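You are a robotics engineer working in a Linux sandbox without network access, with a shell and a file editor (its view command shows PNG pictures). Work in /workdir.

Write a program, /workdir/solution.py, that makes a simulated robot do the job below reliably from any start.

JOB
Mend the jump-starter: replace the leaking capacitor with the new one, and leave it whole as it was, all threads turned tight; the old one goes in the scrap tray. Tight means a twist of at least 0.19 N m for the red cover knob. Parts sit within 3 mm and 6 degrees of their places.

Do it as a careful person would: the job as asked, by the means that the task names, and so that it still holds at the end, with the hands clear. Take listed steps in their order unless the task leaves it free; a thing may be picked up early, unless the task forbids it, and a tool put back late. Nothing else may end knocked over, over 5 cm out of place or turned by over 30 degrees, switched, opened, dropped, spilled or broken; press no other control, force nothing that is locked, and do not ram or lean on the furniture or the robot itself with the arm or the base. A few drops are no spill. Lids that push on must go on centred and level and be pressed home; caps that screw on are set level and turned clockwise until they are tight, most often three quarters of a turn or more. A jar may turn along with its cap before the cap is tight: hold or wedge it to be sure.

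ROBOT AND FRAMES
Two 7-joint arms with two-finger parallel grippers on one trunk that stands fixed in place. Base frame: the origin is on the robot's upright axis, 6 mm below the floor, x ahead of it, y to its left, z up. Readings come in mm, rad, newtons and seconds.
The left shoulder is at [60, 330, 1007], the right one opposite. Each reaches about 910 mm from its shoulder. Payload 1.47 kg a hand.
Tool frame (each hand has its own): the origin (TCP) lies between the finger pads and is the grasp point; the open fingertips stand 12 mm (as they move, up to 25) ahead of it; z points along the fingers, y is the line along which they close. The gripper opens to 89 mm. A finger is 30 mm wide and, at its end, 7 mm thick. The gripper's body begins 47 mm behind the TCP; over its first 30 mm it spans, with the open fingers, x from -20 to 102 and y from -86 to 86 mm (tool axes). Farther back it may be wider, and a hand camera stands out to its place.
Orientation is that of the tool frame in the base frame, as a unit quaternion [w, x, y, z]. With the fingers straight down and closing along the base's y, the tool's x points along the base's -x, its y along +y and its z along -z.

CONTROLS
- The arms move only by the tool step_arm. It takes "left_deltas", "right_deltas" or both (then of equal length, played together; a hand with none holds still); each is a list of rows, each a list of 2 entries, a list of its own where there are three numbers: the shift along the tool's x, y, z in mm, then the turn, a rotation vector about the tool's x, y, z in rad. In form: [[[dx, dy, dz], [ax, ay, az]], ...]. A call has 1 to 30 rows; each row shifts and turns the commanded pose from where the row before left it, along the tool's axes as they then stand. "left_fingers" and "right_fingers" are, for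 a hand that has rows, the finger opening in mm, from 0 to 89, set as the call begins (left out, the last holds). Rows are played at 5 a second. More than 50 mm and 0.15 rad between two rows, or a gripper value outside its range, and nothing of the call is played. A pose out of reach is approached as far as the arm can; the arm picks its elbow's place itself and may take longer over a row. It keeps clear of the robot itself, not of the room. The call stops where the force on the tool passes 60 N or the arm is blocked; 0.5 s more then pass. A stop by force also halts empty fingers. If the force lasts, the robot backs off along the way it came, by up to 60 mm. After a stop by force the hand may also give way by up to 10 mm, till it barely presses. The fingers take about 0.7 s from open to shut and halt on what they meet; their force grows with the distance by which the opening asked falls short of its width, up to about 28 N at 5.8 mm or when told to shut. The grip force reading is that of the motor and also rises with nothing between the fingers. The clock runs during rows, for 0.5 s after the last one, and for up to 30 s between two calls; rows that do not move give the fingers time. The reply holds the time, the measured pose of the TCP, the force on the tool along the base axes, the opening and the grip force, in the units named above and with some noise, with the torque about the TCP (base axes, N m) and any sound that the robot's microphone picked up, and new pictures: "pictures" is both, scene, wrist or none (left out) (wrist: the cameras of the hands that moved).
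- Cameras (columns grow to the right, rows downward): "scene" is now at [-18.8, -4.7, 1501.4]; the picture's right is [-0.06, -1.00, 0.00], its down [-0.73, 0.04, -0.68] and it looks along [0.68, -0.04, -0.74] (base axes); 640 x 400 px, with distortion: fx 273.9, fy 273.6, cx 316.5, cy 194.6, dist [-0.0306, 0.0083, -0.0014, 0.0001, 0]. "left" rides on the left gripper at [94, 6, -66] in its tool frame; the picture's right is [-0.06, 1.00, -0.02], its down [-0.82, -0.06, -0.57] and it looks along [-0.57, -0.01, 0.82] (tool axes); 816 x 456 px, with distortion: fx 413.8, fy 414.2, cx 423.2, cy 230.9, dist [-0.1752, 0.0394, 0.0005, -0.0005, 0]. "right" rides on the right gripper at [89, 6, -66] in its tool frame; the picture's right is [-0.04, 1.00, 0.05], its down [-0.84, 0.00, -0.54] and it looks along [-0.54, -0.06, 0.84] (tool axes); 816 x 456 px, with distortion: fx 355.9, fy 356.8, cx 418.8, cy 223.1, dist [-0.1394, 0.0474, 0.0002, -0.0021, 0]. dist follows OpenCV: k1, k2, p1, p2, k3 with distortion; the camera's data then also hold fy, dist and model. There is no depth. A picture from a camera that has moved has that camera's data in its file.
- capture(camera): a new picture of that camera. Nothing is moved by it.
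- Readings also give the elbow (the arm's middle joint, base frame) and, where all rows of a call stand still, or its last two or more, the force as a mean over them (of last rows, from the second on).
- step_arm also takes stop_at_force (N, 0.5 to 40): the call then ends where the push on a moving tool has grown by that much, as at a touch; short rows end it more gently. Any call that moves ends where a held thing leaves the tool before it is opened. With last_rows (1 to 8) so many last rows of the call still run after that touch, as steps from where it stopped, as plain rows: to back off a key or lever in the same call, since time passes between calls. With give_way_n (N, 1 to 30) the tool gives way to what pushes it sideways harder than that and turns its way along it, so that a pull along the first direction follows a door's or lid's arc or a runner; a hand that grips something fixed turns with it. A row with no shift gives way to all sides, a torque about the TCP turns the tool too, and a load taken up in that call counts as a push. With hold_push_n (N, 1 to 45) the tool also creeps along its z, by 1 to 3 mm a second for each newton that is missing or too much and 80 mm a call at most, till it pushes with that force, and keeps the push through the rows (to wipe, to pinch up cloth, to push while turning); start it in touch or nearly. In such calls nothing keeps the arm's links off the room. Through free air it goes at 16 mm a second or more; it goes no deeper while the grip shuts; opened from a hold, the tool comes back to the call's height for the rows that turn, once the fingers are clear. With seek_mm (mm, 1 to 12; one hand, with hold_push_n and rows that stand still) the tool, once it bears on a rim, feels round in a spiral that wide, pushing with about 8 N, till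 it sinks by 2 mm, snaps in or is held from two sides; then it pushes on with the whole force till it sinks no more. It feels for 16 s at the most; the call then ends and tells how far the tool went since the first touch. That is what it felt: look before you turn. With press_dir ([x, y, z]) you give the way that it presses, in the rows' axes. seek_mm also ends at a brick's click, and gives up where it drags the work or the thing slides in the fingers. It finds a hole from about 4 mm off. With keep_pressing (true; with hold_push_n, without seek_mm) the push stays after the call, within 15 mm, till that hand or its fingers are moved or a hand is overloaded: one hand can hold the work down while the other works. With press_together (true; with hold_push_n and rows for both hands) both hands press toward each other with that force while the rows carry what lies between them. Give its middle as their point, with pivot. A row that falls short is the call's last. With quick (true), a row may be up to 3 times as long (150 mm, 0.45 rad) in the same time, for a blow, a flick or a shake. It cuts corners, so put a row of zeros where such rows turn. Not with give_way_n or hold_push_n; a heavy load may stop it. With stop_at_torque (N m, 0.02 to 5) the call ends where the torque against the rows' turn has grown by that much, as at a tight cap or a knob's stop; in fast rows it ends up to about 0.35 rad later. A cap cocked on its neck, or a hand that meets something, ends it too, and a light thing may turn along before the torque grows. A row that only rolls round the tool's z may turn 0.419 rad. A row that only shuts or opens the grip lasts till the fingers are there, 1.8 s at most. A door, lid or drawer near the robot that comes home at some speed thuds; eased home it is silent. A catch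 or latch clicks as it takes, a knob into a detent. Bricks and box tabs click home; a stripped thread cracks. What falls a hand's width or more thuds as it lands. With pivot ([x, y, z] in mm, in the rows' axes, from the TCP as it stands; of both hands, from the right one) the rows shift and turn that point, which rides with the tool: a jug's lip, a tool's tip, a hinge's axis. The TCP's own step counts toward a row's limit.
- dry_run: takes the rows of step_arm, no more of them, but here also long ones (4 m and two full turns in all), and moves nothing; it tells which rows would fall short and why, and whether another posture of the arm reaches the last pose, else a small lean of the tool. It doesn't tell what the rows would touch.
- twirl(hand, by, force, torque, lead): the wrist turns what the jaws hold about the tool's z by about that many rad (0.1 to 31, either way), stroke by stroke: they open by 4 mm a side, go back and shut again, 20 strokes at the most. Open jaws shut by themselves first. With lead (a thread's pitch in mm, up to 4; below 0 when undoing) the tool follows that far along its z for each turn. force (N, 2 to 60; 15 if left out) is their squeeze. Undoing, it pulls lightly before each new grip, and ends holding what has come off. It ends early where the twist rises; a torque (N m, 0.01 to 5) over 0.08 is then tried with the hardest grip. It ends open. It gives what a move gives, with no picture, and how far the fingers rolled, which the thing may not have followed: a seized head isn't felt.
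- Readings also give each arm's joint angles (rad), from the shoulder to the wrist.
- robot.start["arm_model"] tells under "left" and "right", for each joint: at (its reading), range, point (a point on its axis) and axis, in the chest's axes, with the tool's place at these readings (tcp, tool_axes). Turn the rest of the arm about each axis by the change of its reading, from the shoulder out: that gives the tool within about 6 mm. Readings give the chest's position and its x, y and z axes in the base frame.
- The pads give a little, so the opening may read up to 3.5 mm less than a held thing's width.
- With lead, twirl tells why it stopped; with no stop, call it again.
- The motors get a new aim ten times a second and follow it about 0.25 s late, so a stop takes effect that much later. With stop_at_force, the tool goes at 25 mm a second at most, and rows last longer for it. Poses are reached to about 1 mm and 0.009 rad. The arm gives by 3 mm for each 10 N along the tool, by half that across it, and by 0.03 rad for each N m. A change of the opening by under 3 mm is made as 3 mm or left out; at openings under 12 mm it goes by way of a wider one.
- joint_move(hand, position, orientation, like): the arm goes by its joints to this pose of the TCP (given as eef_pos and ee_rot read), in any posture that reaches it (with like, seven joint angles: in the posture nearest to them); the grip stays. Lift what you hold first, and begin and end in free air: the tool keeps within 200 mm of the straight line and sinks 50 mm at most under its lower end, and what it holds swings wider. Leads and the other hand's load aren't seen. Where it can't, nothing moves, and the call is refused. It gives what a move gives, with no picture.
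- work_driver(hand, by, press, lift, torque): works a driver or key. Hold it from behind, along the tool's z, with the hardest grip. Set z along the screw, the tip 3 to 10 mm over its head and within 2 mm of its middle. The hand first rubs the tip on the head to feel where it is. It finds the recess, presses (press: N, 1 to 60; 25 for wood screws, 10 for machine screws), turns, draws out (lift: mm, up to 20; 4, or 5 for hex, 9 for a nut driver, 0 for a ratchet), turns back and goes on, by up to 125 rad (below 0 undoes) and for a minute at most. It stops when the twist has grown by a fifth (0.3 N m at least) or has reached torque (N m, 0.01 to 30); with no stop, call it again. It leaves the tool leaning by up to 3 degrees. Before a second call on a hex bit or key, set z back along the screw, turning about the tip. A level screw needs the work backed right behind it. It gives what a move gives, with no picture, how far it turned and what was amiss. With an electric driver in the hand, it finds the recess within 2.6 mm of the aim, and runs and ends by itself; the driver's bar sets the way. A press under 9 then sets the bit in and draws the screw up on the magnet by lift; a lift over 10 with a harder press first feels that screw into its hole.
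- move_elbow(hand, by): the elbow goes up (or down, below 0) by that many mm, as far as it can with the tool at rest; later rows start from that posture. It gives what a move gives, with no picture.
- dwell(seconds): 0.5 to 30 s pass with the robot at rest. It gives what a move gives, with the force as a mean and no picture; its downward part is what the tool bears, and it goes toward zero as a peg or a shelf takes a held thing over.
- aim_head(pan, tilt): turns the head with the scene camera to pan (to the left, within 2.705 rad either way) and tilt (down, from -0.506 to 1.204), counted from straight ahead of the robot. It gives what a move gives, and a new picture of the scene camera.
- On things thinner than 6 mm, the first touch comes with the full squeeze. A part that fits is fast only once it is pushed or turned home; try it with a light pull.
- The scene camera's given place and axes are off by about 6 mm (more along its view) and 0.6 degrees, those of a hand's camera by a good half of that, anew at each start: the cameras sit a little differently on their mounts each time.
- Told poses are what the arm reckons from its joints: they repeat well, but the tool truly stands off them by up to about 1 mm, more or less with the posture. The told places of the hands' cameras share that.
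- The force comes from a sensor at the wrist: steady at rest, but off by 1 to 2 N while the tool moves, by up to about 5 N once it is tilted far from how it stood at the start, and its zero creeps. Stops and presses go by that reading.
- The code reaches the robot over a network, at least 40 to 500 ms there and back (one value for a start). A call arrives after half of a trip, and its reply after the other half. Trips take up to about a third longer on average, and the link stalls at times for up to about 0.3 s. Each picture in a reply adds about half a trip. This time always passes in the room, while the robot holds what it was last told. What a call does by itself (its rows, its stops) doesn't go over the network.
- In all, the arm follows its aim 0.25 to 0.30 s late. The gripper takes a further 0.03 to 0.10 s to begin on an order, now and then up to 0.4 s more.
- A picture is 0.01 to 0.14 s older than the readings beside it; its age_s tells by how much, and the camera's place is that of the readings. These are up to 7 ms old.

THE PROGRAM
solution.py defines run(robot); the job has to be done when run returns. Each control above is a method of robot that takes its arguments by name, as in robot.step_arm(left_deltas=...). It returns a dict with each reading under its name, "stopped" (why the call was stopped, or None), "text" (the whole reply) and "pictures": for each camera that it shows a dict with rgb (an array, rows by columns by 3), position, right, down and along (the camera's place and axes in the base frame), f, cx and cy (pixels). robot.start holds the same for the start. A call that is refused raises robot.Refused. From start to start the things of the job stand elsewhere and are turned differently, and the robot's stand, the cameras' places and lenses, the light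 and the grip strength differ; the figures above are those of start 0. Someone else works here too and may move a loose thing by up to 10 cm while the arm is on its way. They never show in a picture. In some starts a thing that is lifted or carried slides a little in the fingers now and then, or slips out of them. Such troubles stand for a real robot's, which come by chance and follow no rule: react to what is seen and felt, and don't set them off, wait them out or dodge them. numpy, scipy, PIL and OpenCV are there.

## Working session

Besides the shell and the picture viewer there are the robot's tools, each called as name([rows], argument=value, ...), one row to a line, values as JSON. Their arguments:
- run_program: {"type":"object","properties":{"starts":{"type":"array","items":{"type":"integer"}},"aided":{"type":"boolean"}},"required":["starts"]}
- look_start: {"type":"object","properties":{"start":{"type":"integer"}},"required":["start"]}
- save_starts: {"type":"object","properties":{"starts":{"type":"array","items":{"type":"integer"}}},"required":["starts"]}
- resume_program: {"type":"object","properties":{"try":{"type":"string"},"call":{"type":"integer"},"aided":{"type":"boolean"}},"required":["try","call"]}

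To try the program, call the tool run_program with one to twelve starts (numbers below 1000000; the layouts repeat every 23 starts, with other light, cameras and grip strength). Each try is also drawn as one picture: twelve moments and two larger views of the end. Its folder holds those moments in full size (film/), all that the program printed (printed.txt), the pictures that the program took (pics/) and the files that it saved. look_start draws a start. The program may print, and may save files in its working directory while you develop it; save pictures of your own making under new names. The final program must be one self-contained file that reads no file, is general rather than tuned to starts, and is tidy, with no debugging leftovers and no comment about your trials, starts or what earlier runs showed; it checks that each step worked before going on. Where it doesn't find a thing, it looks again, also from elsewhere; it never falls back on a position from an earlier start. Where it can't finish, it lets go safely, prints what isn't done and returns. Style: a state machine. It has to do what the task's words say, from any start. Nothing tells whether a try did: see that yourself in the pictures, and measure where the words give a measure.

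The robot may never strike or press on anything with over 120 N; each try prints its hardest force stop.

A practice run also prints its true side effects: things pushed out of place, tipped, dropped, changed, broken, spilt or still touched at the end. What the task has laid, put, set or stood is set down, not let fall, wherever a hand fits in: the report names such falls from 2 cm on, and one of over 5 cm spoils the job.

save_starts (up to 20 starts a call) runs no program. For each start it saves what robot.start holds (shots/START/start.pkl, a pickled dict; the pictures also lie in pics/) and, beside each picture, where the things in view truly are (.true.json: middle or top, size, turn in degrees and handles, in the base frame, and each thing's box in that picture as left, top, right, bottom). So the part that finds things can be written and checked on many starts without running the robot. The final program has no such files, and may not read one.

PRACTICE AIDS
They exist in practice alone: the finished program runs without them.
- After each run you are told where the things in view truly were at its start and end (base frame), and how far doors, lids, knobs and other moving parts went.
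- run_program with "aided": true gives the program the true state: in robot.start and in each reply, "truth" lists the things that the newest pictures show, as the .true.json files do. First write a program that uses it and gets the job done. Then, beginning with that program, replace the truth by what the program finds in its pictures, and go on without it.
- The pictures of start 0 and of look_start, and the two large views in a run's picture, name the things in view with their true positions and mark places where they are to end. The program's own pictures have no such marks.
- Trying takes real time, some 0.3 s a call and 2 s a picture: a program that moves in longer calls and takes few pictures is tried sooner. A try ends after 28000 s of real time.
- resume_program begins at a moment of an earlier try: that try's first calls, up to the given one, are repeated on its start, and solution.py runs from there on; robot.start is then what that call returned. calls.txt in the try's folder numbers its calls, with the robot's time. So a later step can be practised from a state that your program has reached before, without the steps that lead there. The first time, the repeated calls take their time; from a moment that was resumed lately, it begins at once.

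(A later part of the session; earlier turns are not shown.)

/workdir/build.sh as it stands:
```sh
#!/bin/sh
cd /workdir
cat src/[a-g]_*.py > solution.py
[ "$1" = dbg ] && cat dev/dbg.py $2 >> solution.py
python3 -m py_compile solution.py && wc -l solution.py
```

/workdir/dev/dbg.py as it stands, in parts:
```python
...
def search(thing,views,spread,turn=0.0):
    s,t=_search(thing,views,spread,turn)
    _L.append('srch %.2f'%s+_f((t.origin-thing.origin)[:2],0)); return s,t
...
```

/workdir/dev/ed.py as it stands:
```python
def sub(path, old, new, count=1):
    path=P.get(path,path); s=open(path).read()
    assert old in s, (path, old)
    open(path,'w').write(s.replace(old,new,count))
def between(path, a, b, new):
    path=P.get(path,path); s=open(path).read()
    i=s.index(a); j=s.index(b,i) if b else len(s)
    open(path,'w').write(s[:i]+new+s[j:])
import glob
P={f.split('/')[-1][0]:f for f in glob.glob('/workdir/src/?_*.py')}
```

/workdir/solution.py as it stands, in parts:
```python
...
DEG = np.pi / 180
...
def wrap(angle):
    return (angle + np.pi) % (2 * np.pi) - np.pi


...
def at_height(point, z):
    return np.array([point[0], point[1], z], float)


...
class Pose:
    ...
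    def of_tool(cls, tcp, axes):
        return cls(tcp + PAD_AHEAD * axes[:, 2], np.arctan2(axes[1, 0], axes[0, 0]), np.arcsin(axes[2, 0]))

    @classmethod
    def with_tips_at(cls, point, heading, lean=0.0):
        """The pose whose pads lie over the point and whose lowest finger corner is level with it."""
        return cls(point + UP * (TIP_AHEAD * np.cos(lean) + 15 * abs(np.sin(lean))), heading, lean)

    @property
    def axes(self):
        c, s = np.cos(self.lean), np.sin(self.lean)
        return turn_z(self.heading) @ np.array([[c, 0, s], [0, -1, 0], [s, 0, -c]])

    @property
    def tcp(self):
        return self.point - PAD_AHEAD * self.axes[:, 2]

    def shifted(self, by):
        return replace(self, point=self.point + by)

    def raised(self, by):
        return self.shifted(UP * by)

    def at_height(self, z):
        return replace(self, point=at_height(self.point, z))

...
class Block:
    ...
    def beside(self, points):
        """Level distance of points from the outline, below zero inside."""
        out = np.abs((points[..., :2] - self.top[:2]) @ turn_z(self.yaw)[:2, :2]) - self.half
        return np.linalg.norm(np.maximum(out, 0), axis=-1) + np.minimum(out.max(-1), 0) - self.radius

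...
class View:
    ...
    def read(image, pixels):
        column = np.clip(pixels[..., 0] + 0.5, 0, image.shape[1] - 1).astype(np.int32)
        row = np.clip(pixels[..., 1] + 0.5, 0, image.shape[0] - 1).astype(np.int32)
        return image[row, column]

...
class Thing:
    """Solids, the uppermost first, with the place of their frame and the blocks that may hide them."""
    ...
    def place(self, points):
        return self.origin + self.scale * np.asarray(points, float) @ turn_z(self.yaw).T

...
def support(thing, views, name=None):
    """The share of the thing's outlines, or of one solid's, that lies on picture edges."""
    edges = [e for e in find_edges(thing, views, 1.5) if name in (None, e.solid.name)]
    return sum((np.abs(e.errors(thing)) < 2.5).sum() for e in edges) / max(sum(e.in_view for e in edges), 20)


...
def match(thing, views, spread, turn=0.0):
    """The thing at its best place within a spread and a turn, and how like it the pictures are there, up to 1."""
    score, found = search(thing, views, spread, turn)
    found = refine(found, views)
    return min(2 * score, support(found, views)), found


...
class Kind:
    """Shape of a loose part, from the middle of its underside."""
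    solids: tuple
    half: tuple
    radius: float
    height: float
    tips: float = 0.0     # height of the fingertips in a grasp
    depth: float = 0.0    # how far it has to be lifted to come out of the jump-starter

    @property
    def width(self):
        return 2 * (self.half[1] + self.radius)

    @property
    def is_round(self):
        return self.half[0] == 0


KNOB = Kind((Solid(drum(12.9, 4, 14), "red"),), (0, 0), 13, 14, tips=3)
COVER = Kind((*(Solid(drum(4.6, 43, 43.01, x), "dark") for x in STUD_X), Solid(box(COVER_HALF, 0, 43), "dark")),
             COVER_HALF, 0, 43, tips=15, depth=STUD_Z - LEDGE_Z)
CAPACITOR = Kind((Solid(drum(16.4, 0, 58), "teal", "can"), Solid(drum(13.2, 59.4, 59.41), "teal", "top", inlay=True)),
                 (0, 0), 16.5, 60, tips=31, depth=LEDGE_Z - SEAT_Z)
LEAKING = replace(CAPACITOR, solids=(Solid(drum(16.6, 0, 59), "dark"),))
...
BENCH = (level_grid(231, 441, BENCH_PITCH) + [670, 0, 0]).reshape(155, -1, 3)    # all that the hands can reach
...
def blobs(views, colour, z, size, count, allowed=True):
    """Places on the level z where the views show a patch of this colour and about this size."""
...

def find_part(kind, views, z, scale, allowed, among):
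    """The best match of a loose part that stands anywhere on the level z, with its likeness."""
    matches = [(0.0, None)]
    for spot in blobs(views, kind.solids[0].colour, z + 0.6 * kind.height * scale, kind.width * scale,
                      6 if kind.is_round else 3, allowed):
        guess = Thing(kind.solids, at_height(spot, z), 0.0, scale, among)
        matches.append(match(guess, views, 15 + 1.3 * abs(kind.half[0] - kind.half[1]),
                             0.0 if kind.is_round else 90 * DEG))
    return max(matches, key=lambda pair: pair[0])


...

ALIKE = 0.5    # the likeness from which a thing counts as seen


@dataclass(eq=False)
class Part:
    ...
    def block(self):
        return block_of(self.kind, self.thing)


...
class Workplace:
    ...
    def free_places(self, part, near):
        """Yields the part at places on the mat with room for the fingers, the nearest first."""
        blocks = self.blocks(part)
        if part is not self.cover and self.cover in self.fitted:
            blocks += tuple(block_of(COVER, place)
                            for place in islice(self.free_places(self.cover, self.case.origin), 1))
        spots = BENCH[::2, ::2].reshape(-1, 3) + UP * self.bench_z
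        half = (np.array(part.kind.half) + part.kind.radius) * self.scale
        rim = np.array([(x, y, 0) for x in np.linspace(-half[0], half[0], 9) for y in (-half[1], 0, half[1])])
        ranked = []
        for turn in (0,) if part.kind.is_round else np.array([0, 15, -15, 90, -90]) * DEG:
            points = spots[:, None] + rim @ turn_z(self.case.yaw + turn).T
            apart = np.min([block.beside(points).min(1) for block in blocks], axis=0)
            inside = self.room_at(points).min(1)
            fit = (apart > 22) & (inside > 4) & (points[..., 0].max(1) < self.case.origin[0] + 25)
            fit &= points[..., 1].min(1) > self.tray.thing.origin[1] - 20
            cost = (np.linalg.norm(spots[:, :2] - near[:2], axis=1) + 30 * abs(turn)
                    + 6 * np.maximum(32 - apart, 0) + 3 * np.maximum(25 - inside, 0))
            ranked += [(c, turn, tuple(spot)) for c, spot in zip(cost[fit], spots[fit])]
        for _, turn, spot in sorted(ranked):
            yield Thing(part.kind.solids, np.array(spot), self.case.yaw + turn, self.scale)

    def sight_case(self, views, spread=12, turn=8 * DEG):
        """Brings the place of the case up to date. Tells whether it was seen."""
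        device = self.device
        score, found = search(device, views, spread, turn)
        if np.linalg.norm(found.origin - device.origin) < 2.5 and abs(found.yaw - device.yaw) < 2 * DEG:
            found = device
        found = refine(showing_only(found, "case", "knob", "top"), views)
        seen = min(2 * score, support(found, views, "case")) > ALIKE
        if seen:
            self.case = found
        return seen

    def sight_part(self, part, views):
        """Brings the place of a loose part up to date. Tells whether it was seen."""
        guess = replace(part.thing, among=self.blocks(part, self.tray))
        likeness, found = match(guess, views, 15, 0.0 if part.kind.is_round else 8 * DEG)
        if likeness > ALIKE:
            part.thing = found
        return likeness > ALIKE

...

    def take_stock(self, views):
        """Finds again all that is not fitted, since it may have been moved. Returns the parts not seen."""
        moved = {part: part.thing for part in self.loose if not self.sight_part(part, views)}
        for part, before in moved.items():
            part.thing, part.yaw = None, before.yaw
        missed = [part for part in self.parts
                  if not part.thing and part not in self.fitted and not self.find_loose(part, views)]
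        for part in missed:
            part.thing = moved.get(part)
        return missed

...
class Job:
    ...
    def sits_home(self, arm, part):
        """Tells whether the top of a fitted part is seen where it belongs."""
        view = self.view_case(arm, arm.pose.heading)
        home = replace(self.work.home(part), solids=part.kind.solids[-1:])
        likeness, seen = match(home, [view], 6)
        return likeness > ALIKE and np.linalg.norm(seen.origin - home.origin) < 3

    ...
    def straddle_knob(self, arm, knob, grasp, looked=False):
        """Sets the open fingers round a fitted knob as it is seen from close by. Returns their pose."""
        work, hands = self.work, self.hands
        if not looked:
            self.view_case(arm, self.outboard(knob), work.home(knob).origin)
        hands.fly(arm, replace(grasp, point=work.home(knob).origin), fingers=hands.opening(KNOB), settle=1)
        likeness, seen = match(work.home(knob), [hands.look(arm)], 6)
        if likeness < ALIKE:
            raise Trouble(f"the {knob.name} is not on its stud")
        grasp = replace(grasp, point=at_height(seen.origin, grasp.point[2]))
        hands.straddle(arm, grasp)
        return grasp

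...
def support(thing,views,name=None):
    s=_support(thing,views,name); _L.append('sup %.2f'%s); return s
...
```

View /tmp/m.png

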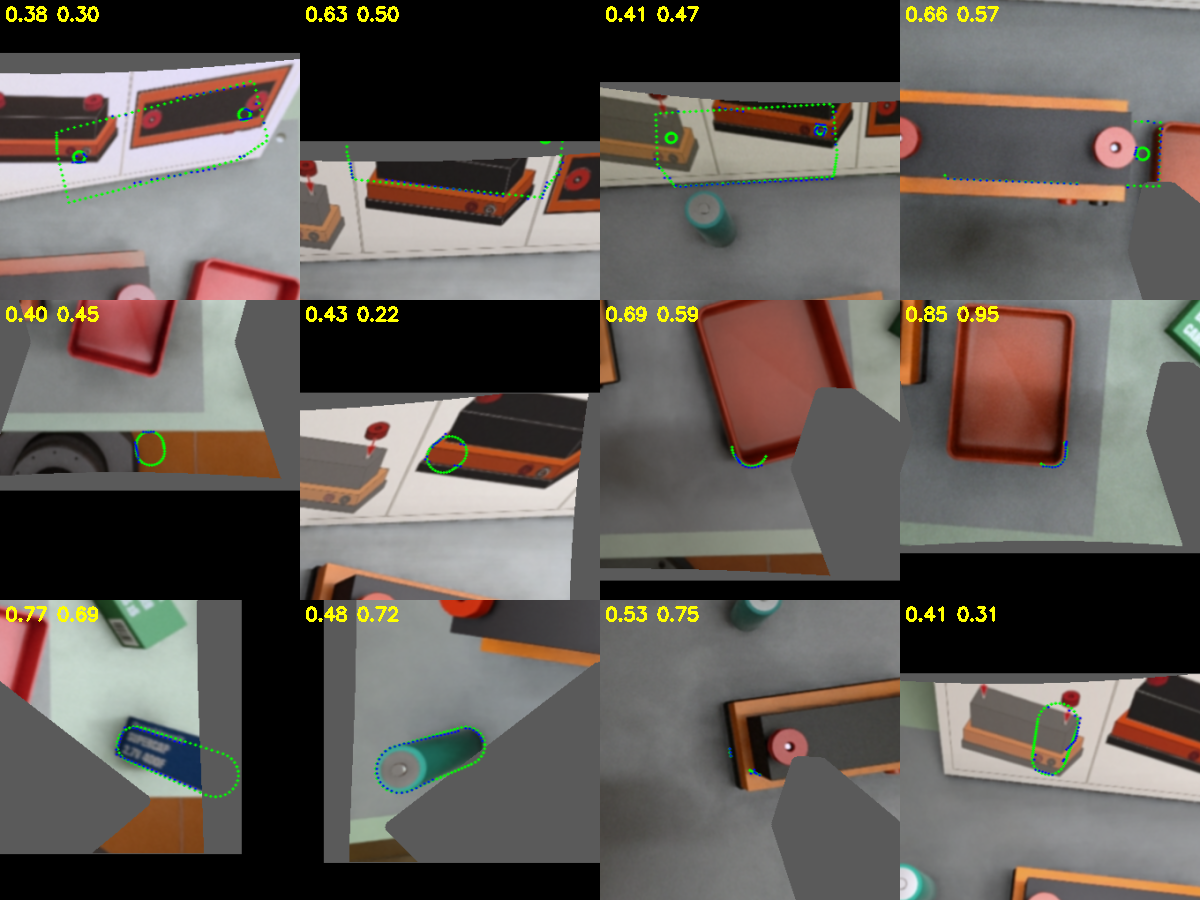

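```bash
cd /workdir && python3 - <<'EOF'
exec(open('/workdir/dev/ed.py').read())
sub('c','return min(2 * score, support(found, views)), found','return (score + support(found, views)) / 2, found')
sub('d','''    tips: float = 0.0     #''','''    alike: float          # the likeness from which it counts as seen
    tips: float = 0.0     #''')
sub('d','13, 14, tips=3)','13, 14, alike=0.68, tips=3)')
sub('d','0, 43, tips=15','0, 43, alike=0.68, tips=15')
sub('d','16.5, 60, tips=31','16.5, 60, alike=0.45, tips=31')
sub('d','10, 29)','10, 29, alike=0.55)')
between('d','def find_part(',None,'''def matches_on_bench(kind, views, z, scale, allowed, among):
    """Yields likenesses and places of what looks like a part that stands on the level z."""
    for spot in blobs(views, kind.solids[0].colour, z + 0.6 * kind.height * scale, kind.width * scale,
                      6 if kind.is_round else 4, allowed):
        guess = Thing(kind.solids, at_height(spot, z), 0.0, scale, among)
        yield match(guess, views, 15 + 1.3 * abs(kind.half[0] - kind.half[1]), 0.0 if kind.is_round else 90 * DEG)


''')
sub('e','''ALIKE = 0.5    # the likeness from which a thing counts as seen


''','')
sub('e','seen = min(2 * score, support(found, views, "case")) > ALIKE','seen = score > 0.25 and support(found, views, "case") > 0.6')
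between('e','        if likeness > ALIKE:\n            part.thing = found','    def take_stock','''        if likeness > part.kind.alike:
            part.thing = found
        return likeness > part.kind.alike

    def find_loose(self, part, views):
        """Looks for a part all over the mat, where nothing else stands. Tells whether it was seen."""
        blocks = self.blocks(*([self.tray] if part is self.old else []))
        allowed = np.all([self.room > 0] + [block.beside(BENCH) > 5 for block in blocks], axis=0)
        best = part.kind.alike
        for likeness, thing in matches_on_bench(part.kind, views, self.bench_z,
                                                1.0 if part is self.tray else self.scale, allowed, blocks):
            if likeness > best and all(block.beside(thing.place(0.6 * part.kind.base)).min() > 0 for block in blocks):
                best, part.thing = likeness, replace(thing, yaw=part.yaw + wrap(2 * (thing.yaw - part.yaw)) / 2)
        return best > part.kind.alike

''')
between('e','        half = (np.array(part.kind.half)','        ranked = []','')
sub('e','spots[:, None] + rim @','spots[:, None] + self.scale * part.kind.base @')
sub('d','''    @property
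    def is_round(self):''','''    @property
    def base(self):
        """Points all over the rectangle that it stands in."""
        long, wide = np.add(self.half, self.radius)
        return np.array([(x, y, 0) for x in np.linspace(-long, long, 9) for y in (-wide, 0, wide)])

    @property
    def is_round(self):''')
sub('g','likeness > ALIKE and np','likeness > 0.5 and np')
sub('g','if likeness < ALIKE:','if likeness < 0.5:')
EOF
./build.sh dbg; grep -n ALIKE solution.py; grep -h -A1 "PIC.*straddle_knob" runs/021*/log.txt | grep srch | grep -v CASE | awk '{print $2,$(NF)}' | sed 's/\[.* / /' | sort | head -5 | tr '\n' ';';  grep -h -A3 "PIC.*sits_home" runs/021*/log.txt | grep "^ *srch" | tr '\n' ';'
```

```text
1634 solution.py
0.69 0.79;0.82 1.00;0.88 1.00;0.92 1.00;0.95 0.97;
```

run_program(starts=[74,71,72,75,77,78,79,80,81,83], aided=true)

```text
start 74: the program ran to its end; ended at 988 s after 472 calls; force stops 0; side effects: none; picture: runs/022_start74/film.png
truly, at the start (base frame, mm): capacitor middle [806.0, 149.0, 767.0], turned 135.0 degrees; black cover middle [696.0, 73.0, 797.0], turned -79.0 degrees; red cover knob middle [683.0, 138.0, 825.0], turned -79.0 degrees; red cover knob middle [710.0, 8.0, 825.0], turned -79.0 degrees; jump scrap top [688.0, -146.0, 741.0], turned -72.0 degrees; scrap tray middle [688.0, -146.0, 752.0], turned -72.0 degrees; boxed cell middle [621.0, -362.0, 756.0], turned -65.0 degrees; jump-starter case middle [695.0, 73.0, 782.0], turned -79.0 degrees; card pack middle [743.0, -276.0, 749.0], turned -31.0 degrees
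truly, at the end (base frame, mm): black cover middle [695.0, 72.0, 797.0], turned -79.0 degrees; red cover knob middle [682.0, 138.0, 825.0], turned 75.0 degrees; red cover knob middle [708.0, 7.0, 825.0], turned -33.0 degrees; leaking capacitor middle [690.0, -146.0, 771.0], turned 133.0 degrees; jump scrap top [688.0, -146.0, 741.0], turned -72.0 degrees; shipping label middle [730.0, -442.0, 812.0], turned -85.0 degrees; boxed cell middle [621.0, -362.0, 756.0], turned -65.0 degrees; label feeder middle [763.0, -439.0, 775.0], turned -85.0 degrees; card pack middle [743.0, -276.0, 749.0], turned -31.0 degrees; shipping box left bottom flap middle [715.0, -626.0, 745.0], turned to 0.0 degrees (shut 90.0, open 0.0); shipping box front bottom flap middle [691.0, -644.0, 739.0], turned to 0.0 degrees (shut 90.0, open 0.0); scrap tray middle [688.0, -146.0, 752.0], turned -72.0 degrees; shipping box back bottom flap middle [586.0, -751.0, 748.0], turned to 0.0 degrees (shut 90.0, open 0.0); shipping box left wall middle [774.0, -683.0, 745.0], turned to 2.0 degrees (shut 90.0, open 0.0); shipping box right bottom flap middle [568.0, -775.0, 742.0], turned to -0.0 degrees (shut 90.0, open 0.0); jump-starter case middle [694.0, 72.0, 782.0], turned -79.0 degrees
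truly, parts that move: shipping box left bottom flap turns from 90 (shut) to 0 (open) degrees: 0 at the start, 0 to 0 on the way, 0 at the end; shipping box front bottom flap turns from 90 (shut) to 0 (open) degrees: 0 at the start, 0 to 0 on the way, 0 at the end; shipping box back bottom flap turns from 90 (shut) to 0 (open) degrees: 0 at the start, 0 to 0 on the way, 0 at the end; shipping box left wall turns from 90 (shut) to 0 (open) degrees: 2 at the start, 2 to 2 on the way, 2 at the end; shipping box right bottom flap turns from 90 (shut) to 0 (open) degrees: -0 at the start, -0 to -0 on the way, -0 at the end

start 71: the program ran to its end; ended at 705 s after 348 calls; force stops 0; side effects: none; picture: runs/022_start71/film.png
truly, at the start (base frame, mm): capacitor middle [552.0, 8.0, 763.0], turned -42.0 degrees; black cover middle [643.0, 9.0, 794.0], turned -89.0 degrees; red cover knob middle [641.0, 76.0, 822.0], turned -89.0 degrees; red cover knob middle [644.0, -58.0, 822.0], turned -89.0 degrees; jump scrap top [624.0, -173.0, 737.0], turned -81.0 degrees; jump-starter case middle [642.0, 9.0, 779.0], turned -89.0 degrees; scrap tray middle [624.0, -173.0, 748.0], turned -81.0 degrees; boxed cell middle [567.0, -319.0, 753.0], turned -93.0 degrees
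truly, at the end (base frame, mm): black cover middle [645.0, 8.0, 794.0], turned -88.0 degrees; red cover knob middle [640.0, 116.0, 741.0], turned -64.0 degrees; red cover knob middle [559.0, -56.0, 741.0], turned 68.0 degrees; leaking capacitor middle [626.0, -171.0, 767.0], turned 98.0 degrees; jump scrap top [624.0, -173.0, 737.0], turned -81.0 degrees; shipping label middle [647.0, -494.0, 809.0], turned -90.0 degrees; label feeder middle [680.0, -493.0, 771.0], turned -90.0 degrees; boxed cell middle [567.0, -319.0, 753.0], turned -93.0 degrees; card pack middle [692.0, -362.0, 746.0], turned -128.0 degrees; shipping box left bottom flap middle [553.0, -666.0, 742.0], turned to 0.0 degrees (shut 90.0, open 0.0); scrap tray middle [624.0, -173.0, 748.0], turned -81.0 degrees; shipping box front bottom flap middle [532.0, -688.0, 735.0], turned to 0.0 degrees (shut 90.0, open 0.0); shipping box left wall middle [620.0, -713.0, 742.0], turned to 2.0 degrees (shut 90.0, open 0.0); shipping box left top flap middle [688.0, -760.0, 742.0], turned to 0.0 degrees (shut 90.0, open 0.0)
truly, parts that move: shipping box left bottom flap turns from 90 (shut) to 0 (open) degrees: 0 at the start, 0 to 0 on the way, 0 at the end; shipping box front bottom flap turns from 90 (shut) to 0 (open) degrees: 0 at the start, 0 to 0 on the way, 0 at the end; shipping box left wall turns from 90 (shut) to 0 (open) degrees: 2 at the start, 2 to 2 on the way, 2 at the end; shipping box left top flap turns from 90 (shut) to 0 (open) degrees: 0 at the start, 0 to 0 on the way, 0 at the end; shipping box front top flap turns from 90 (shut) to 0 (open) degrees: 0 at the start, 0 to 0 on the way, 0 at the end

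start 72: the program ran to its end; ended at 740 s after 408 calls; force stops 0; side effects: none; picture: runs/022_start72/film.png
truly, at the start (base frame, mm): capacitor middle [772.0, 219.0, 766.0], turned -94.0 degrees; black cover middle [672.0, 149.0, 797.0], turned -98.0 degrees; red cover knob middle [682.0, 216.0, 825.0], turned -98.0 degrees; red cover knob middle [663.0, 82.0, 825.0], turned -98.0 degrees; jump scrap top [664.0, -12.0, 740.0], turned -97.0 degrees; boxed cell middle [629.0, -161.0, 755.0], turned -114.0 degrees; scrap tray middle [664.0, -12.0, 750.0], turned -97.0 degrees
truly, at the end (base frame, mm): black cover middle [676.0, 151.0, 797.0], turned -100.0 degrees; red cover knob middle [686.0, 218.0, 825.0], turned -98.0 degrees; red cover knob middle [663.0, 85.0, 825.0], turned -101.0 degrees; leaking capacitor middle [664.0, -15.0, 770.0], turned -97.0 degrees; jump scrap top [665.0, -12.0, 740.0], turned -97.0 degrees; shipping label middle [697.0, -331.0, 811.0], turned -88.0 degrees; shipping box back bottom flap middle [581.0, -586.0, 747.0], turned to 0.0 degrees (shut 90.0, open 0.0); shipping box front bottom flap middle [693.0, -486.0, 738.0], turned to -0.0 degrees (shut 90.0, open 0.0); shipping box left bottom flap middle [718.0, -468.0, 744.0], turned to 0.0 degrees (shut 90.0, open 0.0); label feeder middle [730.0, -329.0, 773.0], turned -88.0 degrees; shipping box right bottom flap middle [562.0, -609.0, 740.0], turned to -0.0 degrees (shut 90.0, open 0.0); shipping box back wall middle [639.0, -650.0, 747.0], turned to 178.0 degrees (shut 90.0, open 0.0); shipping box left wall middle [773.0, -530.0, 744.0], turned to 2.0 degrees (shut 90.0, open 0.0); boxed cell middle [629.0, -161.0, 755.0], turned -114.0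 degrees; card pack middle [715.0, -199.0, 747.0], turned -92.0 degrees; jump-starter case middle [674.0, 151.0, 782.0], turned -100.0 degrees
truly, parts that move: shipping box back bottom flap turns from 90 (shut) to 0 (open) degrees: 0 at the start, 0 to 0 on the way, 0 at the end; shipping box front bottom flap turns from 90 (shut) to 0 (open) degrees: -0 at the start, -0 to -0 on the way, -0 at the end; shipping box left bottom flap turns from 90 (shut) to 0 (open) degrees: 0 at the start, 0 to 0 on the way, 0 at the end; shipping box right bottom flap turns from 90 (shut) to 0 (open) degrees: -0 at the start, -0 to -0 on the way, -0 at the end; shipping box back wall turns from 90 (shut) to 0 (open) degrees: 178 at the start, 178 to 178 on the way, 178 at the end; shipping box left wall turns from 90 (shut) to 0 (open) degrees: 2 at the start, 2 to 2 on the way, 2 at the end

start 75: the program ran to its end; ended at 836 s after 419 calls; force stops 0; side effects: none; picture: runs/022_start75/film.png
truly, at the start (base frame, mm): capacitor middle [572.0, 260.0, 771.0], turned -103.0 degrees; black cover middle [673.0, 135.0, 802.0], turned -84.0 degrees; red cover knob middle [665.0, 204.0, 831.0], turned -84.0 degrees; red cover knob middle [680.0, 66.0, 831.0], turned -84.0 degrees; jump scrap top [694.0, -31.0, 744.0], turned -85.0 degrees; jump-starter case middle [672.0, 135.0, 787.0], turned -84.0 degrees; boxed cell middle [617.0, -276.0, 782.0], turned -75.0 degrees
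truly, at the end (base frame, mm): black cover middle [672.0, 135.0, 802.0], turned -85.0 degrees; red cover knob middle [665.0, 204.0, 831.0], turned 90.0 degrees; red cover knob middle [678.0, 66.0, 831.0], turned 7.0 degrees; leaking capacitor middle [694.0, -32.0, 774.0], turned 143.0 degrees; jump scrap top [694.0, -31.0, 744.0], turned -85.0 degrees; shipping label middle [720.0, -369.0, 815.0], turned -85.0 degrees; boxed cell middle [617.0, -276.0, 782.0], turned -75.0 degrees; label feeder middle [753.0, -366.0, 777.0], turned -85.0 degrees; shipping box left wall middle [676.0, -564.0, 748.0], turned to 2.0 degrees (shut 90.0, open 0.0); shipping box left bottom flap middle [607.0, -609.0, 748.0], turned to 0.0 degrees (shut 90.0, open 0.0); shipping box left top flap middle [745.0, -519.0, 748.0], turned to 0.0 degrees (shut 90.0, open 0.0); shipping box middle [692.0, -590.0, 742.0], turned -57.0 degrees; shipping box front bottom flap middle [620.0, -637.0, 742.0], turned to 0.0 degrees (shut 90.0, open 0.0); shipping box front top flap middle [765.0, -542.0, 742.0], turned to 0.0 degrees (shut 90.0, open 0.0); card pack middle [727.0, -180.0, 751.0], turned -42.0 degrees; jump-starter case middle [671.0, 135.0, 787.0], turned -85.0 degrees
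truly, parts that move: shipping box left wall turns from 90 (shut) to 0 (open) degrees: 2 at the start, 2 to 2 on the way, 2 at the end; shipping box left bottom flap turns from 90 (shut) to 0 (open) degrees: 0 at the start, 0 to 0 on the way, 0 at the end; shipping box left top flap turns from 90 (shut) to 0 (open) degrees: 0 at the start, 0 to 0 on the way, 0 at the end; shipping box front bottom flap turns from 90 (shut) to 0 (open) degrees: 0 at the start, 0 to 0 on the way, 0 at the end; shipping box front top flap turns from 90 (shut) to 0 (open) degrees: 0 at the start, 0 to 0 on the way, 0 at the end

start 77: the program ran to its end; ended at 770 s after 397 calls; force stops 0; side effects: none; picture: runs/022_start77/film.png
truly, at the start (base frame, mm): capacitor middle [638.0, 137.0, 768.0], turned 163.0 degrees; black cover middle [685.0, -15.0, 802.0], turned -87.0 degrees; red cover knob middle [681.0, 59.0, 833.0], turned -87.0 degrees; red cover knob middle [690.0, -90.0, 833.0], turned -87.0 degrees; jump scrap top [659.0, -205.0, 739.0], turned -90.0 degrees; boxed cell middle [585.0, -338.0, 755.0], turned -60.0 degrees; scrap tray middle [659.0, -205.0, 749.0], turned -90.0 degrees; card pack middle [692.0, -347.0, 748.0], turned -130.0 degrees; shipping label middle [705.0, -512.0, 810.0], turned -87.0 degrees; label feeder middle [738.0, -511.0, 772.0], turned -87.0 degrees; jump-starter case middle [684.0, -15.0, 786.0], turned -87.0 degrees
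truly, at the end (base frame, mm): black cover middle [683.0, -16.0, 802.0], turned -87.0 degrees; red cover knob middle [678.0, 59.0, 833.0], turned 68.0 degrees; red cover knob middle [688.0, -90.0, 833.0], turned 68.0 degrees; leaking capacitor middle [657.0, -206.0, 772.0], turned -65.0 degrees; jump scrap top [659.0, -205.0, 739.0], turned -90.0 degrees; shipping label middle [705.0, -512.0, 810.0], turned -87.0 degrees; boxed cell middle [585.0, -338.0, 755.0], turned -60.0 degrees; card pack middle [692.0, -347.0, 748.0], turned -130.0 degrees; label feeder middle [738.0, -511.0, 772.0], turned -87.0 degrees; shipping box left bottom flap middle [612.0, -652.0, 743.0], turned to 0.0 degrees (shut 90.0, open 0.0); scrap tray middle [659.0, -205.0, 749.0], turned -90.0 degrees; shipping box front bottom flap middle [595.0, -677.0, 737.0], turned to 0.0 degrees (shut 90.0, open 0.0); shipping box left wall middle [685.0, -691.0, 743.0], turned to 2.0 degrees (shut 90.0, open 0.0); shipping box left top flap middle [758.0, -729.0, 743.0], turned to 0.0 degrees (shut 90.0, open 0.0); shipping box back bottom flap middle [525.0, -810.0, 746.0], turned to 0.0 degrees (shut 90.0, open 0.0)
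truly, parts that move: shipping box left bottom flap turns from 90 (shut) to 0 (open) degrees: 0 at the start, 0 to 0 on the way, 0 at the end; shipping box front bottom flap turns from 90 (shut) to 0 (open) degrees: 0 at the start, 0 to 0 on the way, 0 at the end; shipping box left wall turns from 90 (shut) to 0 (open) degrees: 2 at the start, 2 to 2 on the way, 2 at the end; shipping box left top flap turns from 90 (shut) to 0 (open) degrees: 0 at the start, 0 to 0 on the way, 0 at the end; shipping box back bottom flap turns from 90 (shut) to 0 (open) degrees: 0 at the start, 0 to 0 on the way, 0 at the end

start 78: the program ran to its end; ended at 968 s after 402 calls; force stops 0; side effects: none; picture: runs/022_start78/film.png
truly, at the start (base frame, mm): capacitor middle [599.0, 8.0, 769.0], turned -50.0 degrees; black cover middle [687.0, 66.0, 800.0], turned -93.0 degrees; red cover knob middle [691.0, 135.0, 828.0], turned -93.0 degrees; red cover knob middle [684.0, -2.0, 828.0], turned -93.0 degrees; jump scrap top [673.0, -103.0, 742.0], turned -103.0 degrees; boxed cell middle [642.0, -298.0, 757.0], turned -88.0 degrees; scrap tray middle [673.0, -103.0, 753.0], turned -103.0 degrees; card pack middle [726.0, -276.0, 751.0], turned -70.0 degrees; jump-starter case middle [687.0, 66.0, 785.0], turned -93.0 degrees; shipping label middle [725.0, -414.0, 813.0], turned -84.0 degrees
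truly, at the end (base frame, mm): black cover middle [692.0, 69.0, 800.0], turned -93.0 degrees; red cover knob middle [696.0, 138.0, 828.0], turned -71.0 degrees; red cover knob middle [688.0, 2.0, 828.0], turned -165.0 degrees; leaking capacitor middle [671.0, -104.0, 773.0], turned 139.0 degrees; jump scrap top [673.0, -103.0, 742.0], turned -103.0 degrees; shipping label middle [725.0, -414.0, 813.0], turned -84.0 degrees; boxed cell middle [642.0, -298.0, 757.0], turned -88.0 degrees; label feeder middle [758.0, -411.0, 776.0], turned -84.0 degrees; card pack middle [726.0, -276.0, 751.0], turned -70.0 degrees; shipping box left bottom flap middle [618.0, -645.0, 747.0], turned to 0.0 degrees (shut 90.0, open 0.0); shipping box left wall middle [696.0, -619.0, 747.0], turned to 2.0 degrees (shut 90.0, open 0.0); shipping box front bottom flap middle [625.0, -675.0, 740.0], turned to 0.0 degrees (shut 90.0, open 0.0); shipping box middle [706.0, -647.0, 740.0], turned -71.0 degrees; shipping box left top flap middle [774.0, -592.0, 747.0], turned to 0.0 degrees (shut 90.0, open 0.0); scrap tray middle [673.0, -103.0, 753.0], turned -103.0 degrees; jump-starter case middle [691.0, 70.0, 785.0], turned -93.0 degrees
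truly, parts that move: shipping box left bottom flap turns from 90 (shut) to 0 (open) degrees: 0 at the start, 0 to 0 on the way, 0 at the end; shipping box left wall turns from 90 (shut) to 0 (open) degrees: 2 at the start, 2 to 2 on the way, 2 at the end; shipping box front bottom flap turns from 90 (shut) to 0 (open) degrees: 0 at the start, 0 to 0 on the way, 0 at the end; shipping box left top flap turns from 90 (shut) to 0 (open) degrees: 0 at the start, 0 to 0 on the way, 0 at the end; shipping box front top flap turns from 90 (shut) to 0 (open) degrees: 0 at the start, 0 to 0 on the way, 0 at the end

start 79: the program ran to its end; ended at 821 s after 407 calls; force stops 0; side effects: none; picture: runs/022_start79/film.png
truly, at the start (base frame, mm): capacitor middle [548.0, 247.0, 780.0], turned 80.0 degrees; black cover middle [655.0, 210.0, 813.0], turned -90.0 degrees; red cover knob middle [654.0, 283.0, 844.0], turned -90.0 degrees; red cover knob middle [655.0, 138.0, 844.0], turned -90.0 degrees; jump scrap top [658.0, 29.0, 752.0], turned -93.0 degrees; jump-starter case middle [654.0, 210.0, 797.0], turned -90.0 degrees; scrap tray middle [658.0, 29.0, 762.0], turned -93.0 degrees; boxed cell middle [614.0, -202.0, 766.0], turned -107.0 degrees; card pack middle [699.0, -130.0, 760.0], turned -43.0 degrees
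truly, at the end (base frame, mm): black cover middle [655.0, 211.0, 813.0], turned -90.0 degrees; red cover knob middle [654.0, 283.0, 844.0], turned 102.0 degrees; red cover knob middle [654.0, 138.0, 844.0], turned 25.0 degrees; leaking capacitor middle [659.0, 26.0, 784.0], turned -93.0 degrees; jump scrap top [658.0, 29.0, 752.0], turned -93.0 degrees; shipping box left bottom flap middle [616.0, -464.0, 756.0], turned to 0.0 degrees (shut 90.0, open 0.0); shipping label middle [693.0, -308.0, 823.0], turned -85.0 degrees; shipping box front bottom flap middle [605.0, -493.0, 750.0], turned to 0.0 degrees (shut 90.0, open 0.0); shipping box left wall middle [696.0, -484.0, 756.0], turned to 2.0 degrees (shut 90.0, open 0.0); label feeder middle [726.0, -305.0, 786.0], turned -85.0 degrees; shipping box back bottom flap middle [569.0, -638.0, 759.0], turned to 0.0 degrees (shut 90.0, open 0.0); boxed cell middle [614.0, -202.0, 766.0], turned -107.0 degrees; shipping box left top flap middle [776.0, -504.0, 756.0], turned to 0.0 degrees (shut 90.0, open 0.0); jump-starter case middle [653.0, 211.0, 797.0], turned -90.0 degrees; shipping box right bottom flap middle [565.0, -668.0, 752.0], turned to -0.0 degrees (shut 90.0, open 0.0); shipping box back wall middle [653.0, -659.0, 759.0], turned to 178.0 degrees (shut 90.0, open 0.0)
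truly, parts that move: shipping box left bottom flap turns from 90 (shut) to 0 (open) degrees: 0 at the start, 0 to 0 on the way, 0 at the end; shipping box front bottom flap turns from 90 (shut) to 0 (open) degrees: 0 at the start, 0 to 0 on the way, 0 at the end; shipping box left wall turns from 90 (shut) to 0 (open) degrees: 2 at the start, 2 to 2 on the way, 2 at the end; shipping box back bottom flap turns from 90 (shut) to 0 (open) degrees: 0 at the start, 0 to 0 on the way, 0 at the end; shipping box left top flap turns from 90 (shut) to 0 (open) degrees: 0 at the start, 0 to 0 on the way, 0 at the end; shipping box right bottom flap turns from 90 (shut) to 0 (open) degrees: -0 at the start, -0 to -0 on the way, -0 at the end; shipping box back wall turns from 90 (shut) to 0 (open) degrees: 178 at the start, 178 to 178 on the way, 178 at the end

start 80: the program ran to its end; ended at 1008 s after 411 calls; force stops 0; side effects: none; picture: runs/022_start80/film.png
truly, at the start (base frame, mm): capacitor middle [806.0, 21.0, 770.0], turned 151.0 degrees; black cover middle [684.0, -5.0, 805.0], turned -97.0 degrees; red cover knob middle [693.0, 72.0, 837.0], turned -97.0 degrees; red cover knob middle [675.0, -81.0, 837.0], turned -97.0 degrees; jump scrap top [665.0, -179.0, 739.0], turned -94.0 degrees; boxed cell middle [598.0, -325.0, 755.0], turned -109.0 degrees; scrap tray middle [665.0, -179.0, 750.0], turned -94.0 degrees; card pack middle [676.0, -324.0, 748.0], turned -111.0 degrees; jump-starter case middle [683.0, -5.0, 788.0], turned -97.0 degrees
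truly, at the end (base frame, mm): black cover middle [672.0, -9.0, 805.0], turned -94.0 degrees; red cover knob middle [677.0, 68.0, 837.0], turned 110.0 degrees; red cover knob middle [668.0, -86.0, 837.0], turned 97.0 degrees; leaking capacitor middle [662.0, -183.0, 774.0], turned -94.0 degrees; jump scrap top [665.0, -179.0, 739.0], turned -94.0 degrees; shipping label middle [692.0, -499.0, 810.0], turned -88.0 degrees; boxed cell middle [598.0, -325.0, 755.0], turned -109.0 degrees; label feeder middle [725.0, -498.0, 773.0], turned -88.0 degrees; card pack middle [676.0, -324.0, 748.0], turned -111.0 degrees; scrap tray middle [665.0, -179.0, 750.0], turned -94.0 degrees; shipping box left bottom flap middle [619.0, -719.0, 744.0], turned to 0.0 degrees (shut 90.0, open 0.0); shipping box left wall middle [699.0, -698.0, 744.0], turned to 2.0 degrees (shut 90.0, open 0.0); shipping box left top flap middle [779.0, -677.0, 744.0], turned to 0.0 degrees (shut 90.0, open 0.0); shipping box front bottom flap middle [623.0, -749.0, 737.0], turned to 0.0 degrees (shut 90.0, open 0.0)
truly, parts that move: shipping box left bottom flap turns from 90 (shut) to 0 (open) degrees: 0 at the start, 0 to 0 on the way, 0 at the end; shipping box left wall turns from 90 (shut) to 0 (open) degrees: 2 at the start, 2 to 2 on the way, 2 at the end; shipping box left top flap turns from 90 (shut) to 0 (open) degrees: 0 at the start, 0 to 0 on the way, 0 at the end; shipping box front bottom flap turns from 90 (shut) to 0 (open) degrees: 0 at the start, 0 to 0 on the way, 0 at the end

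start 81: the program ran to its end; ended at 1074 s after 407 calls; force stops 0; side effects: none; picture: runs/022_start81/film.png
truly, at the start (base frame, mm): capacitor middle [607.0, 190.0, 779.0], turned 55.0 degrees; black cover middle [718.0, 80.0, 810.0], turned -93.0 degrees; red cover knob middle [722.0, 148.0, 839.0], turned -93.0 degrees; red cover knob middle [714.0, 11.0, 839.0], turned -93.0 degrees; jump scrap top [696.0, -100.0, 752.0], turned -93.0 degrees; boxed cell middle [624.0, -249.0, 768.0], turned -44.0 degrees; scrap tray middle [696.0, -100.0, 763.0], turned -93.0 degrees
truly, at the end (base frame, mm): black cover middle [718.0, 78.0, 810.0], turned -94.0 degrees; red cover knob middle [722.0, 147.0, 839.0], turned -72.0 degrees; red cover knob middle [713.0, 10.0, 839.0], turned -82.0 degrees; leaking capacitor middle [697.0, -101.0, 783.0], turned -34.0 degrees; jump scrap top [696.0, -100.0, 752.0], turned -93.0 degrees; shipping label middle [741.0, -400.0, 824.0], turned -84.0 degrees; boxed cell middle [624.0, -249.0, 768.0], turned -44.0 degrees; label feeder middle [774.0, -397.0, 786.0], turned -84.0 degrees; shipping box left bottom flap middle [699.0, -625.0, 757.0], turned to 0.0 degrees (shut 90.0, open 0.0); card pack middle [737.0, -235.0, 760.0], turned -107.0 degrees; shipping box left wall middle [770.0, -583.0, 757.0], turned to 2.0 degrees (shut 90.0, open 0.0); shipping box front bottom flap middle [711.0, -653.0, 750.0], turned to 0.0 degrees (shut 90.0, open 0.0); shipping box middle [785.0, -609.0, 750.0], turned -59.0 degrees; shipping box left top flap middle [841.0, -542.0, 757.0], turned to 0.0 degrees (shut 90.0, open 0.0); scrap tray middle [696.0, -100.0, 763.0], turned -93.0 degrees; jump-starter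 case middle [717.0, 79.0, 795.0], turned -94.0 degrees
truly, parts that move: shipping box left bottom flap turns from 90 (shut) to 0 (open) degrees: 0 at the start, 0 to 0 on the way, 0 at the end; shipping box left wall turns from 90 (shut) to 0 (open) degrees: 2 at the start, 2 to 2 on the way, 2 at the end; shipping box front bottom flap turns from 90 (shut) to 0 (open) degrees: 0 at the start, 0 to 0 on the way, 0 at the end; shipping box left top flap turns from 90 (shut) to 0 (open) degrees: 0 at the start, 0 to 0 on the way, 0 at the end

start 83: the program ran to its end; ended at 790 s after 408 calls; force stops 0; side effects: none; picture: runs/022_start83/film.png
truly, at the start (base frame, mm): capacitor middle [733.0, 165.0, 761.0], turned -4.0 degrees; black cover middle [681.0, -24.0, 792.0], turned -80.0 degrees; red cover knob middle [669.0, 44.0, 821.0], turned -80.0 degrees; red cover knob middle [693.0, -91.0, 821.0], turned -80.0 degrees; jump scrap top [674.0, -221.0, 734.0], turned -112.0 degrees; boxed cell middle [572.0, -403.0, 750.0], turned -116.0 degrees; scrap tray middle [674.0, -221.0, 744.0], turned -112.0 degrees; card pack middle [653.0, -349.0, 742.0], turned -70.0 degrees; jump-starter case middle [680.0, -24.0, 777.0], turned -80.0 degrees
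truly, at the end (base frame, mm): black cover middle [680.0, -24.0, 792.0], turned -79.0 degrees; red cover knob middle [668.0, 43.0, 821.0], turned 97.0 degrees; red cover knob middle [694.0, -91.0, 821.0], turned -2.0 degrees; leaking capacitor middle [674.0, -221.0, 765.0], turned -117.0 degrees; jump scrap top [674.0, -220.0, 734.0], turned -112.0 degrees; shipping label middle [648.0, -517.0, 805.0], turned -95.0 degrees; boxed cell middle [572.0, -403.0, 750.0], turned -116.0 degrees; label feeder middle [681.0, -520.0, 768.0], turned -95.0 degrees; card pack middle [653.0, -349.0, 742.0], turned -70.0 degrees; scrap tray middle [674.0, -220.0, 744.0], turned -112.0 degrees; shipping box left bottom flap middle [616.0, -678.0, 739.0], turned to 0.0 degrees (shut 90.0, open 0.0); shipping box front bottom flap middle [593.0, -698.0, 732.0], turned to 0.0 degrees (shut 90.0, open 0.0); shipping box left wall middle [678.0, -732.0, 739.0], turned to 2.0 degrees (shut 90.0, open 0.0)
truly, parts that move: shipping box left bottom flap turns from 90 (shut) to 0 (open) degrees: 0 at the start, 0 to 0 on the way, 0 at the end; shipping box front bottom flap turns from 90 (shut) to 0 (open) degrees: 0 at the start, 0 to 0 on the way, 0 at the end; shipping box left wall turns from 90 (shut) to 0 (open) degrees: 2 at the start, 2 to 2 on the way, 2 at the end
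```

```bash
cd /workdir && cat > dev/sum.py <<'EOF'
import sys,re,glob
for d in sys.argv[1:]:
    L=open(d+'/log.txt').read().split('\n') if glob.glob(d+'/log.txt') else []
    L+=open(d+'/printed.txt').read().split('\n')
    out=[];W=[]
    for i,l in enumerate(L):
        if 'WRENCH' in l:
            m=re.match(r'.*WRENCH (.)\w+ knob (-?1) ([\d.]+)',l); y=re.findall(r'\((-?\d+)\.0, .knob',l)
            W.append(m[1]+('+' if m[2]=='1' else '-')+m[3][1:]+('@'+y[0 if m[1]=='l' else -1] if y and m[2]!='1' else ''))
        elif 'is turned to' in l: W.append('='+l.split()[-3][1:])
        elif 'HELD' in l:
            m=re.search(r'err \[(\S+) (\S+)\] yaw (\S+) z (\S+) tilt (\d+)',l)
            if m and (max(abs(float(m[1])),abs(float(m[2])))>2.8 or abs(float(m[4]))>4.5 or int(m[5])>4): out.append('%d '%(i+1)+l.strip())
        elif re.search(r'^[a-z_]+:|^The job|Traceback|Error|PART False|CASE False|FIND [^sn]|left the tool|slid',l): out.append('%d '%(i+1)+l.strip()[:150])
    print('##',d[5:],'OK' if any(l.startswith('The capacitor is') for l in L) else 'FAIL',' '.join(W))
    for o in out[:12]: print('   ',o)
EOF
python3 dev/sum.py runs/022*
```

```text
## 022_start71 FAIL l+.05 r+.05
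    122 | stopped in row 20 (left hand): the held thing left the tool; the commanded pose is now the measured one
    124 HELD left knob err [3.0 30.4] yaw -24.4 z 8.9 tilt 180
    127 remove_knob: the left knob has left the fingers
    142 PART False new capacitor [552.8 7.9 733.3] err [0.8 -0.1] yaw 37.0 z -0.7 tilt 0 srch 0.21[0 -1] sup 0.34
    144 FIND left knob ('[641.7 115.7 733.3]', 'err [1.7 -0.3] yaw 64.7 z -0.7 tilt 180') srch 0.44[2 3] sup 0.18 srch 0.36[2 -1] sup 0.23 srch 0.34[-6 1] sup
    157 PART False new capacitor [552.8 7.9 733.3] err [0.8 -0.1] yaw 37.0 z -0.7 tilt 0 srch 0.15[0 -1] sup 0.34
    230 | stopped in row 12 (left hand): the held thing left the tool; the commanded pose is now the measured one
    231 remove_cover: the left hand met something on its way
    233 | stopped in row 1 (left hand): the held thing left the tool; the commanded pose is now the measured one
    247 PART False new capacitor [552.9 8.0 733.3] err [0.9 0.0] yaw 32.6 z -0.7 tilt 0 srch 0.23[0 -1] sup 0.34
    263 PART False new capacitor [552.9 8.0 733.3] err [0.9 0.0] yaw 32.6 z -0.7 tilt 0 srch 0.16[0 -1] sup 0.34
    407 fit_knob: no hand gets at the left knob
## 022_start72 OK l+.06 r+.10 l-.27@-95 l-.28@-98 =.28 r-.30@-100 r-.32@-101 =.32
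## 022_start74 OK l+.05 r+.06 l-.36@76 l-.30@75 =.36 r-.38@-32 r-.34@-33 =.38
    264 PART False new capacitor [806.0 148.3 736.3] err [39.0 50.3] yaw 42.5 z -0.7 tilt 0 srch 0.04[-9 -10] sup 0.00
    265 fit_capacitor: the new capacitor is not where it was
    280 PART False new capacitor [806.0 148.3 736.3] err [39.0 50.3] yaw 42.5 z -0.7 tilt 0 srch 0.03[1 -3] sup 0.02
    434 HELD right knob err [0.3 -1.5] yaw 13.9 z 2.0 tilt 12
## 022_start75 OK l+.07 r+.07 l-.22@97 l-.36@90 l-.30@90 =.36 r-.31@7 r-.30@7 =.31
## 022_start77 OK r+.03 l+.08 r-.43@68 =.43 l-.39@68 =.39
## 022_start78 OK l+.10 r+.04 l-.34@-67 l-.40@-71 =.40 r-.39@-165 =.39
    375 HELD right knob err [0.6 -1.4] yaw -79.5 z 1.3 tilt 5
## 022_start79 OK l+.01 r+.06 l-.40@102 =.40 r-.39@25 =.39
    12 survey: the jump-starter is not to be seen
    25 survey: the jump-starter is not to be seen
## 022_start80 OK r+.03 l+.02 r-.40@97 =.40 l-.44@110 =.44
    298 HELD cover err [0.1 0.3] yaw -0.1 z 5.5 tilt 1
## 022_start81 OK l+.04 r+.06 l-.38@-72 =.38 r-.39@-82 =.39
    387 HELD right knob err [0.5 -1.8] yaw -75.8 z 2.6 tilt 12
## 022_start83 OK r+.07 l+.06 r-.34@2 r-.38@-2 =.38 l-.42@97 =.42
```

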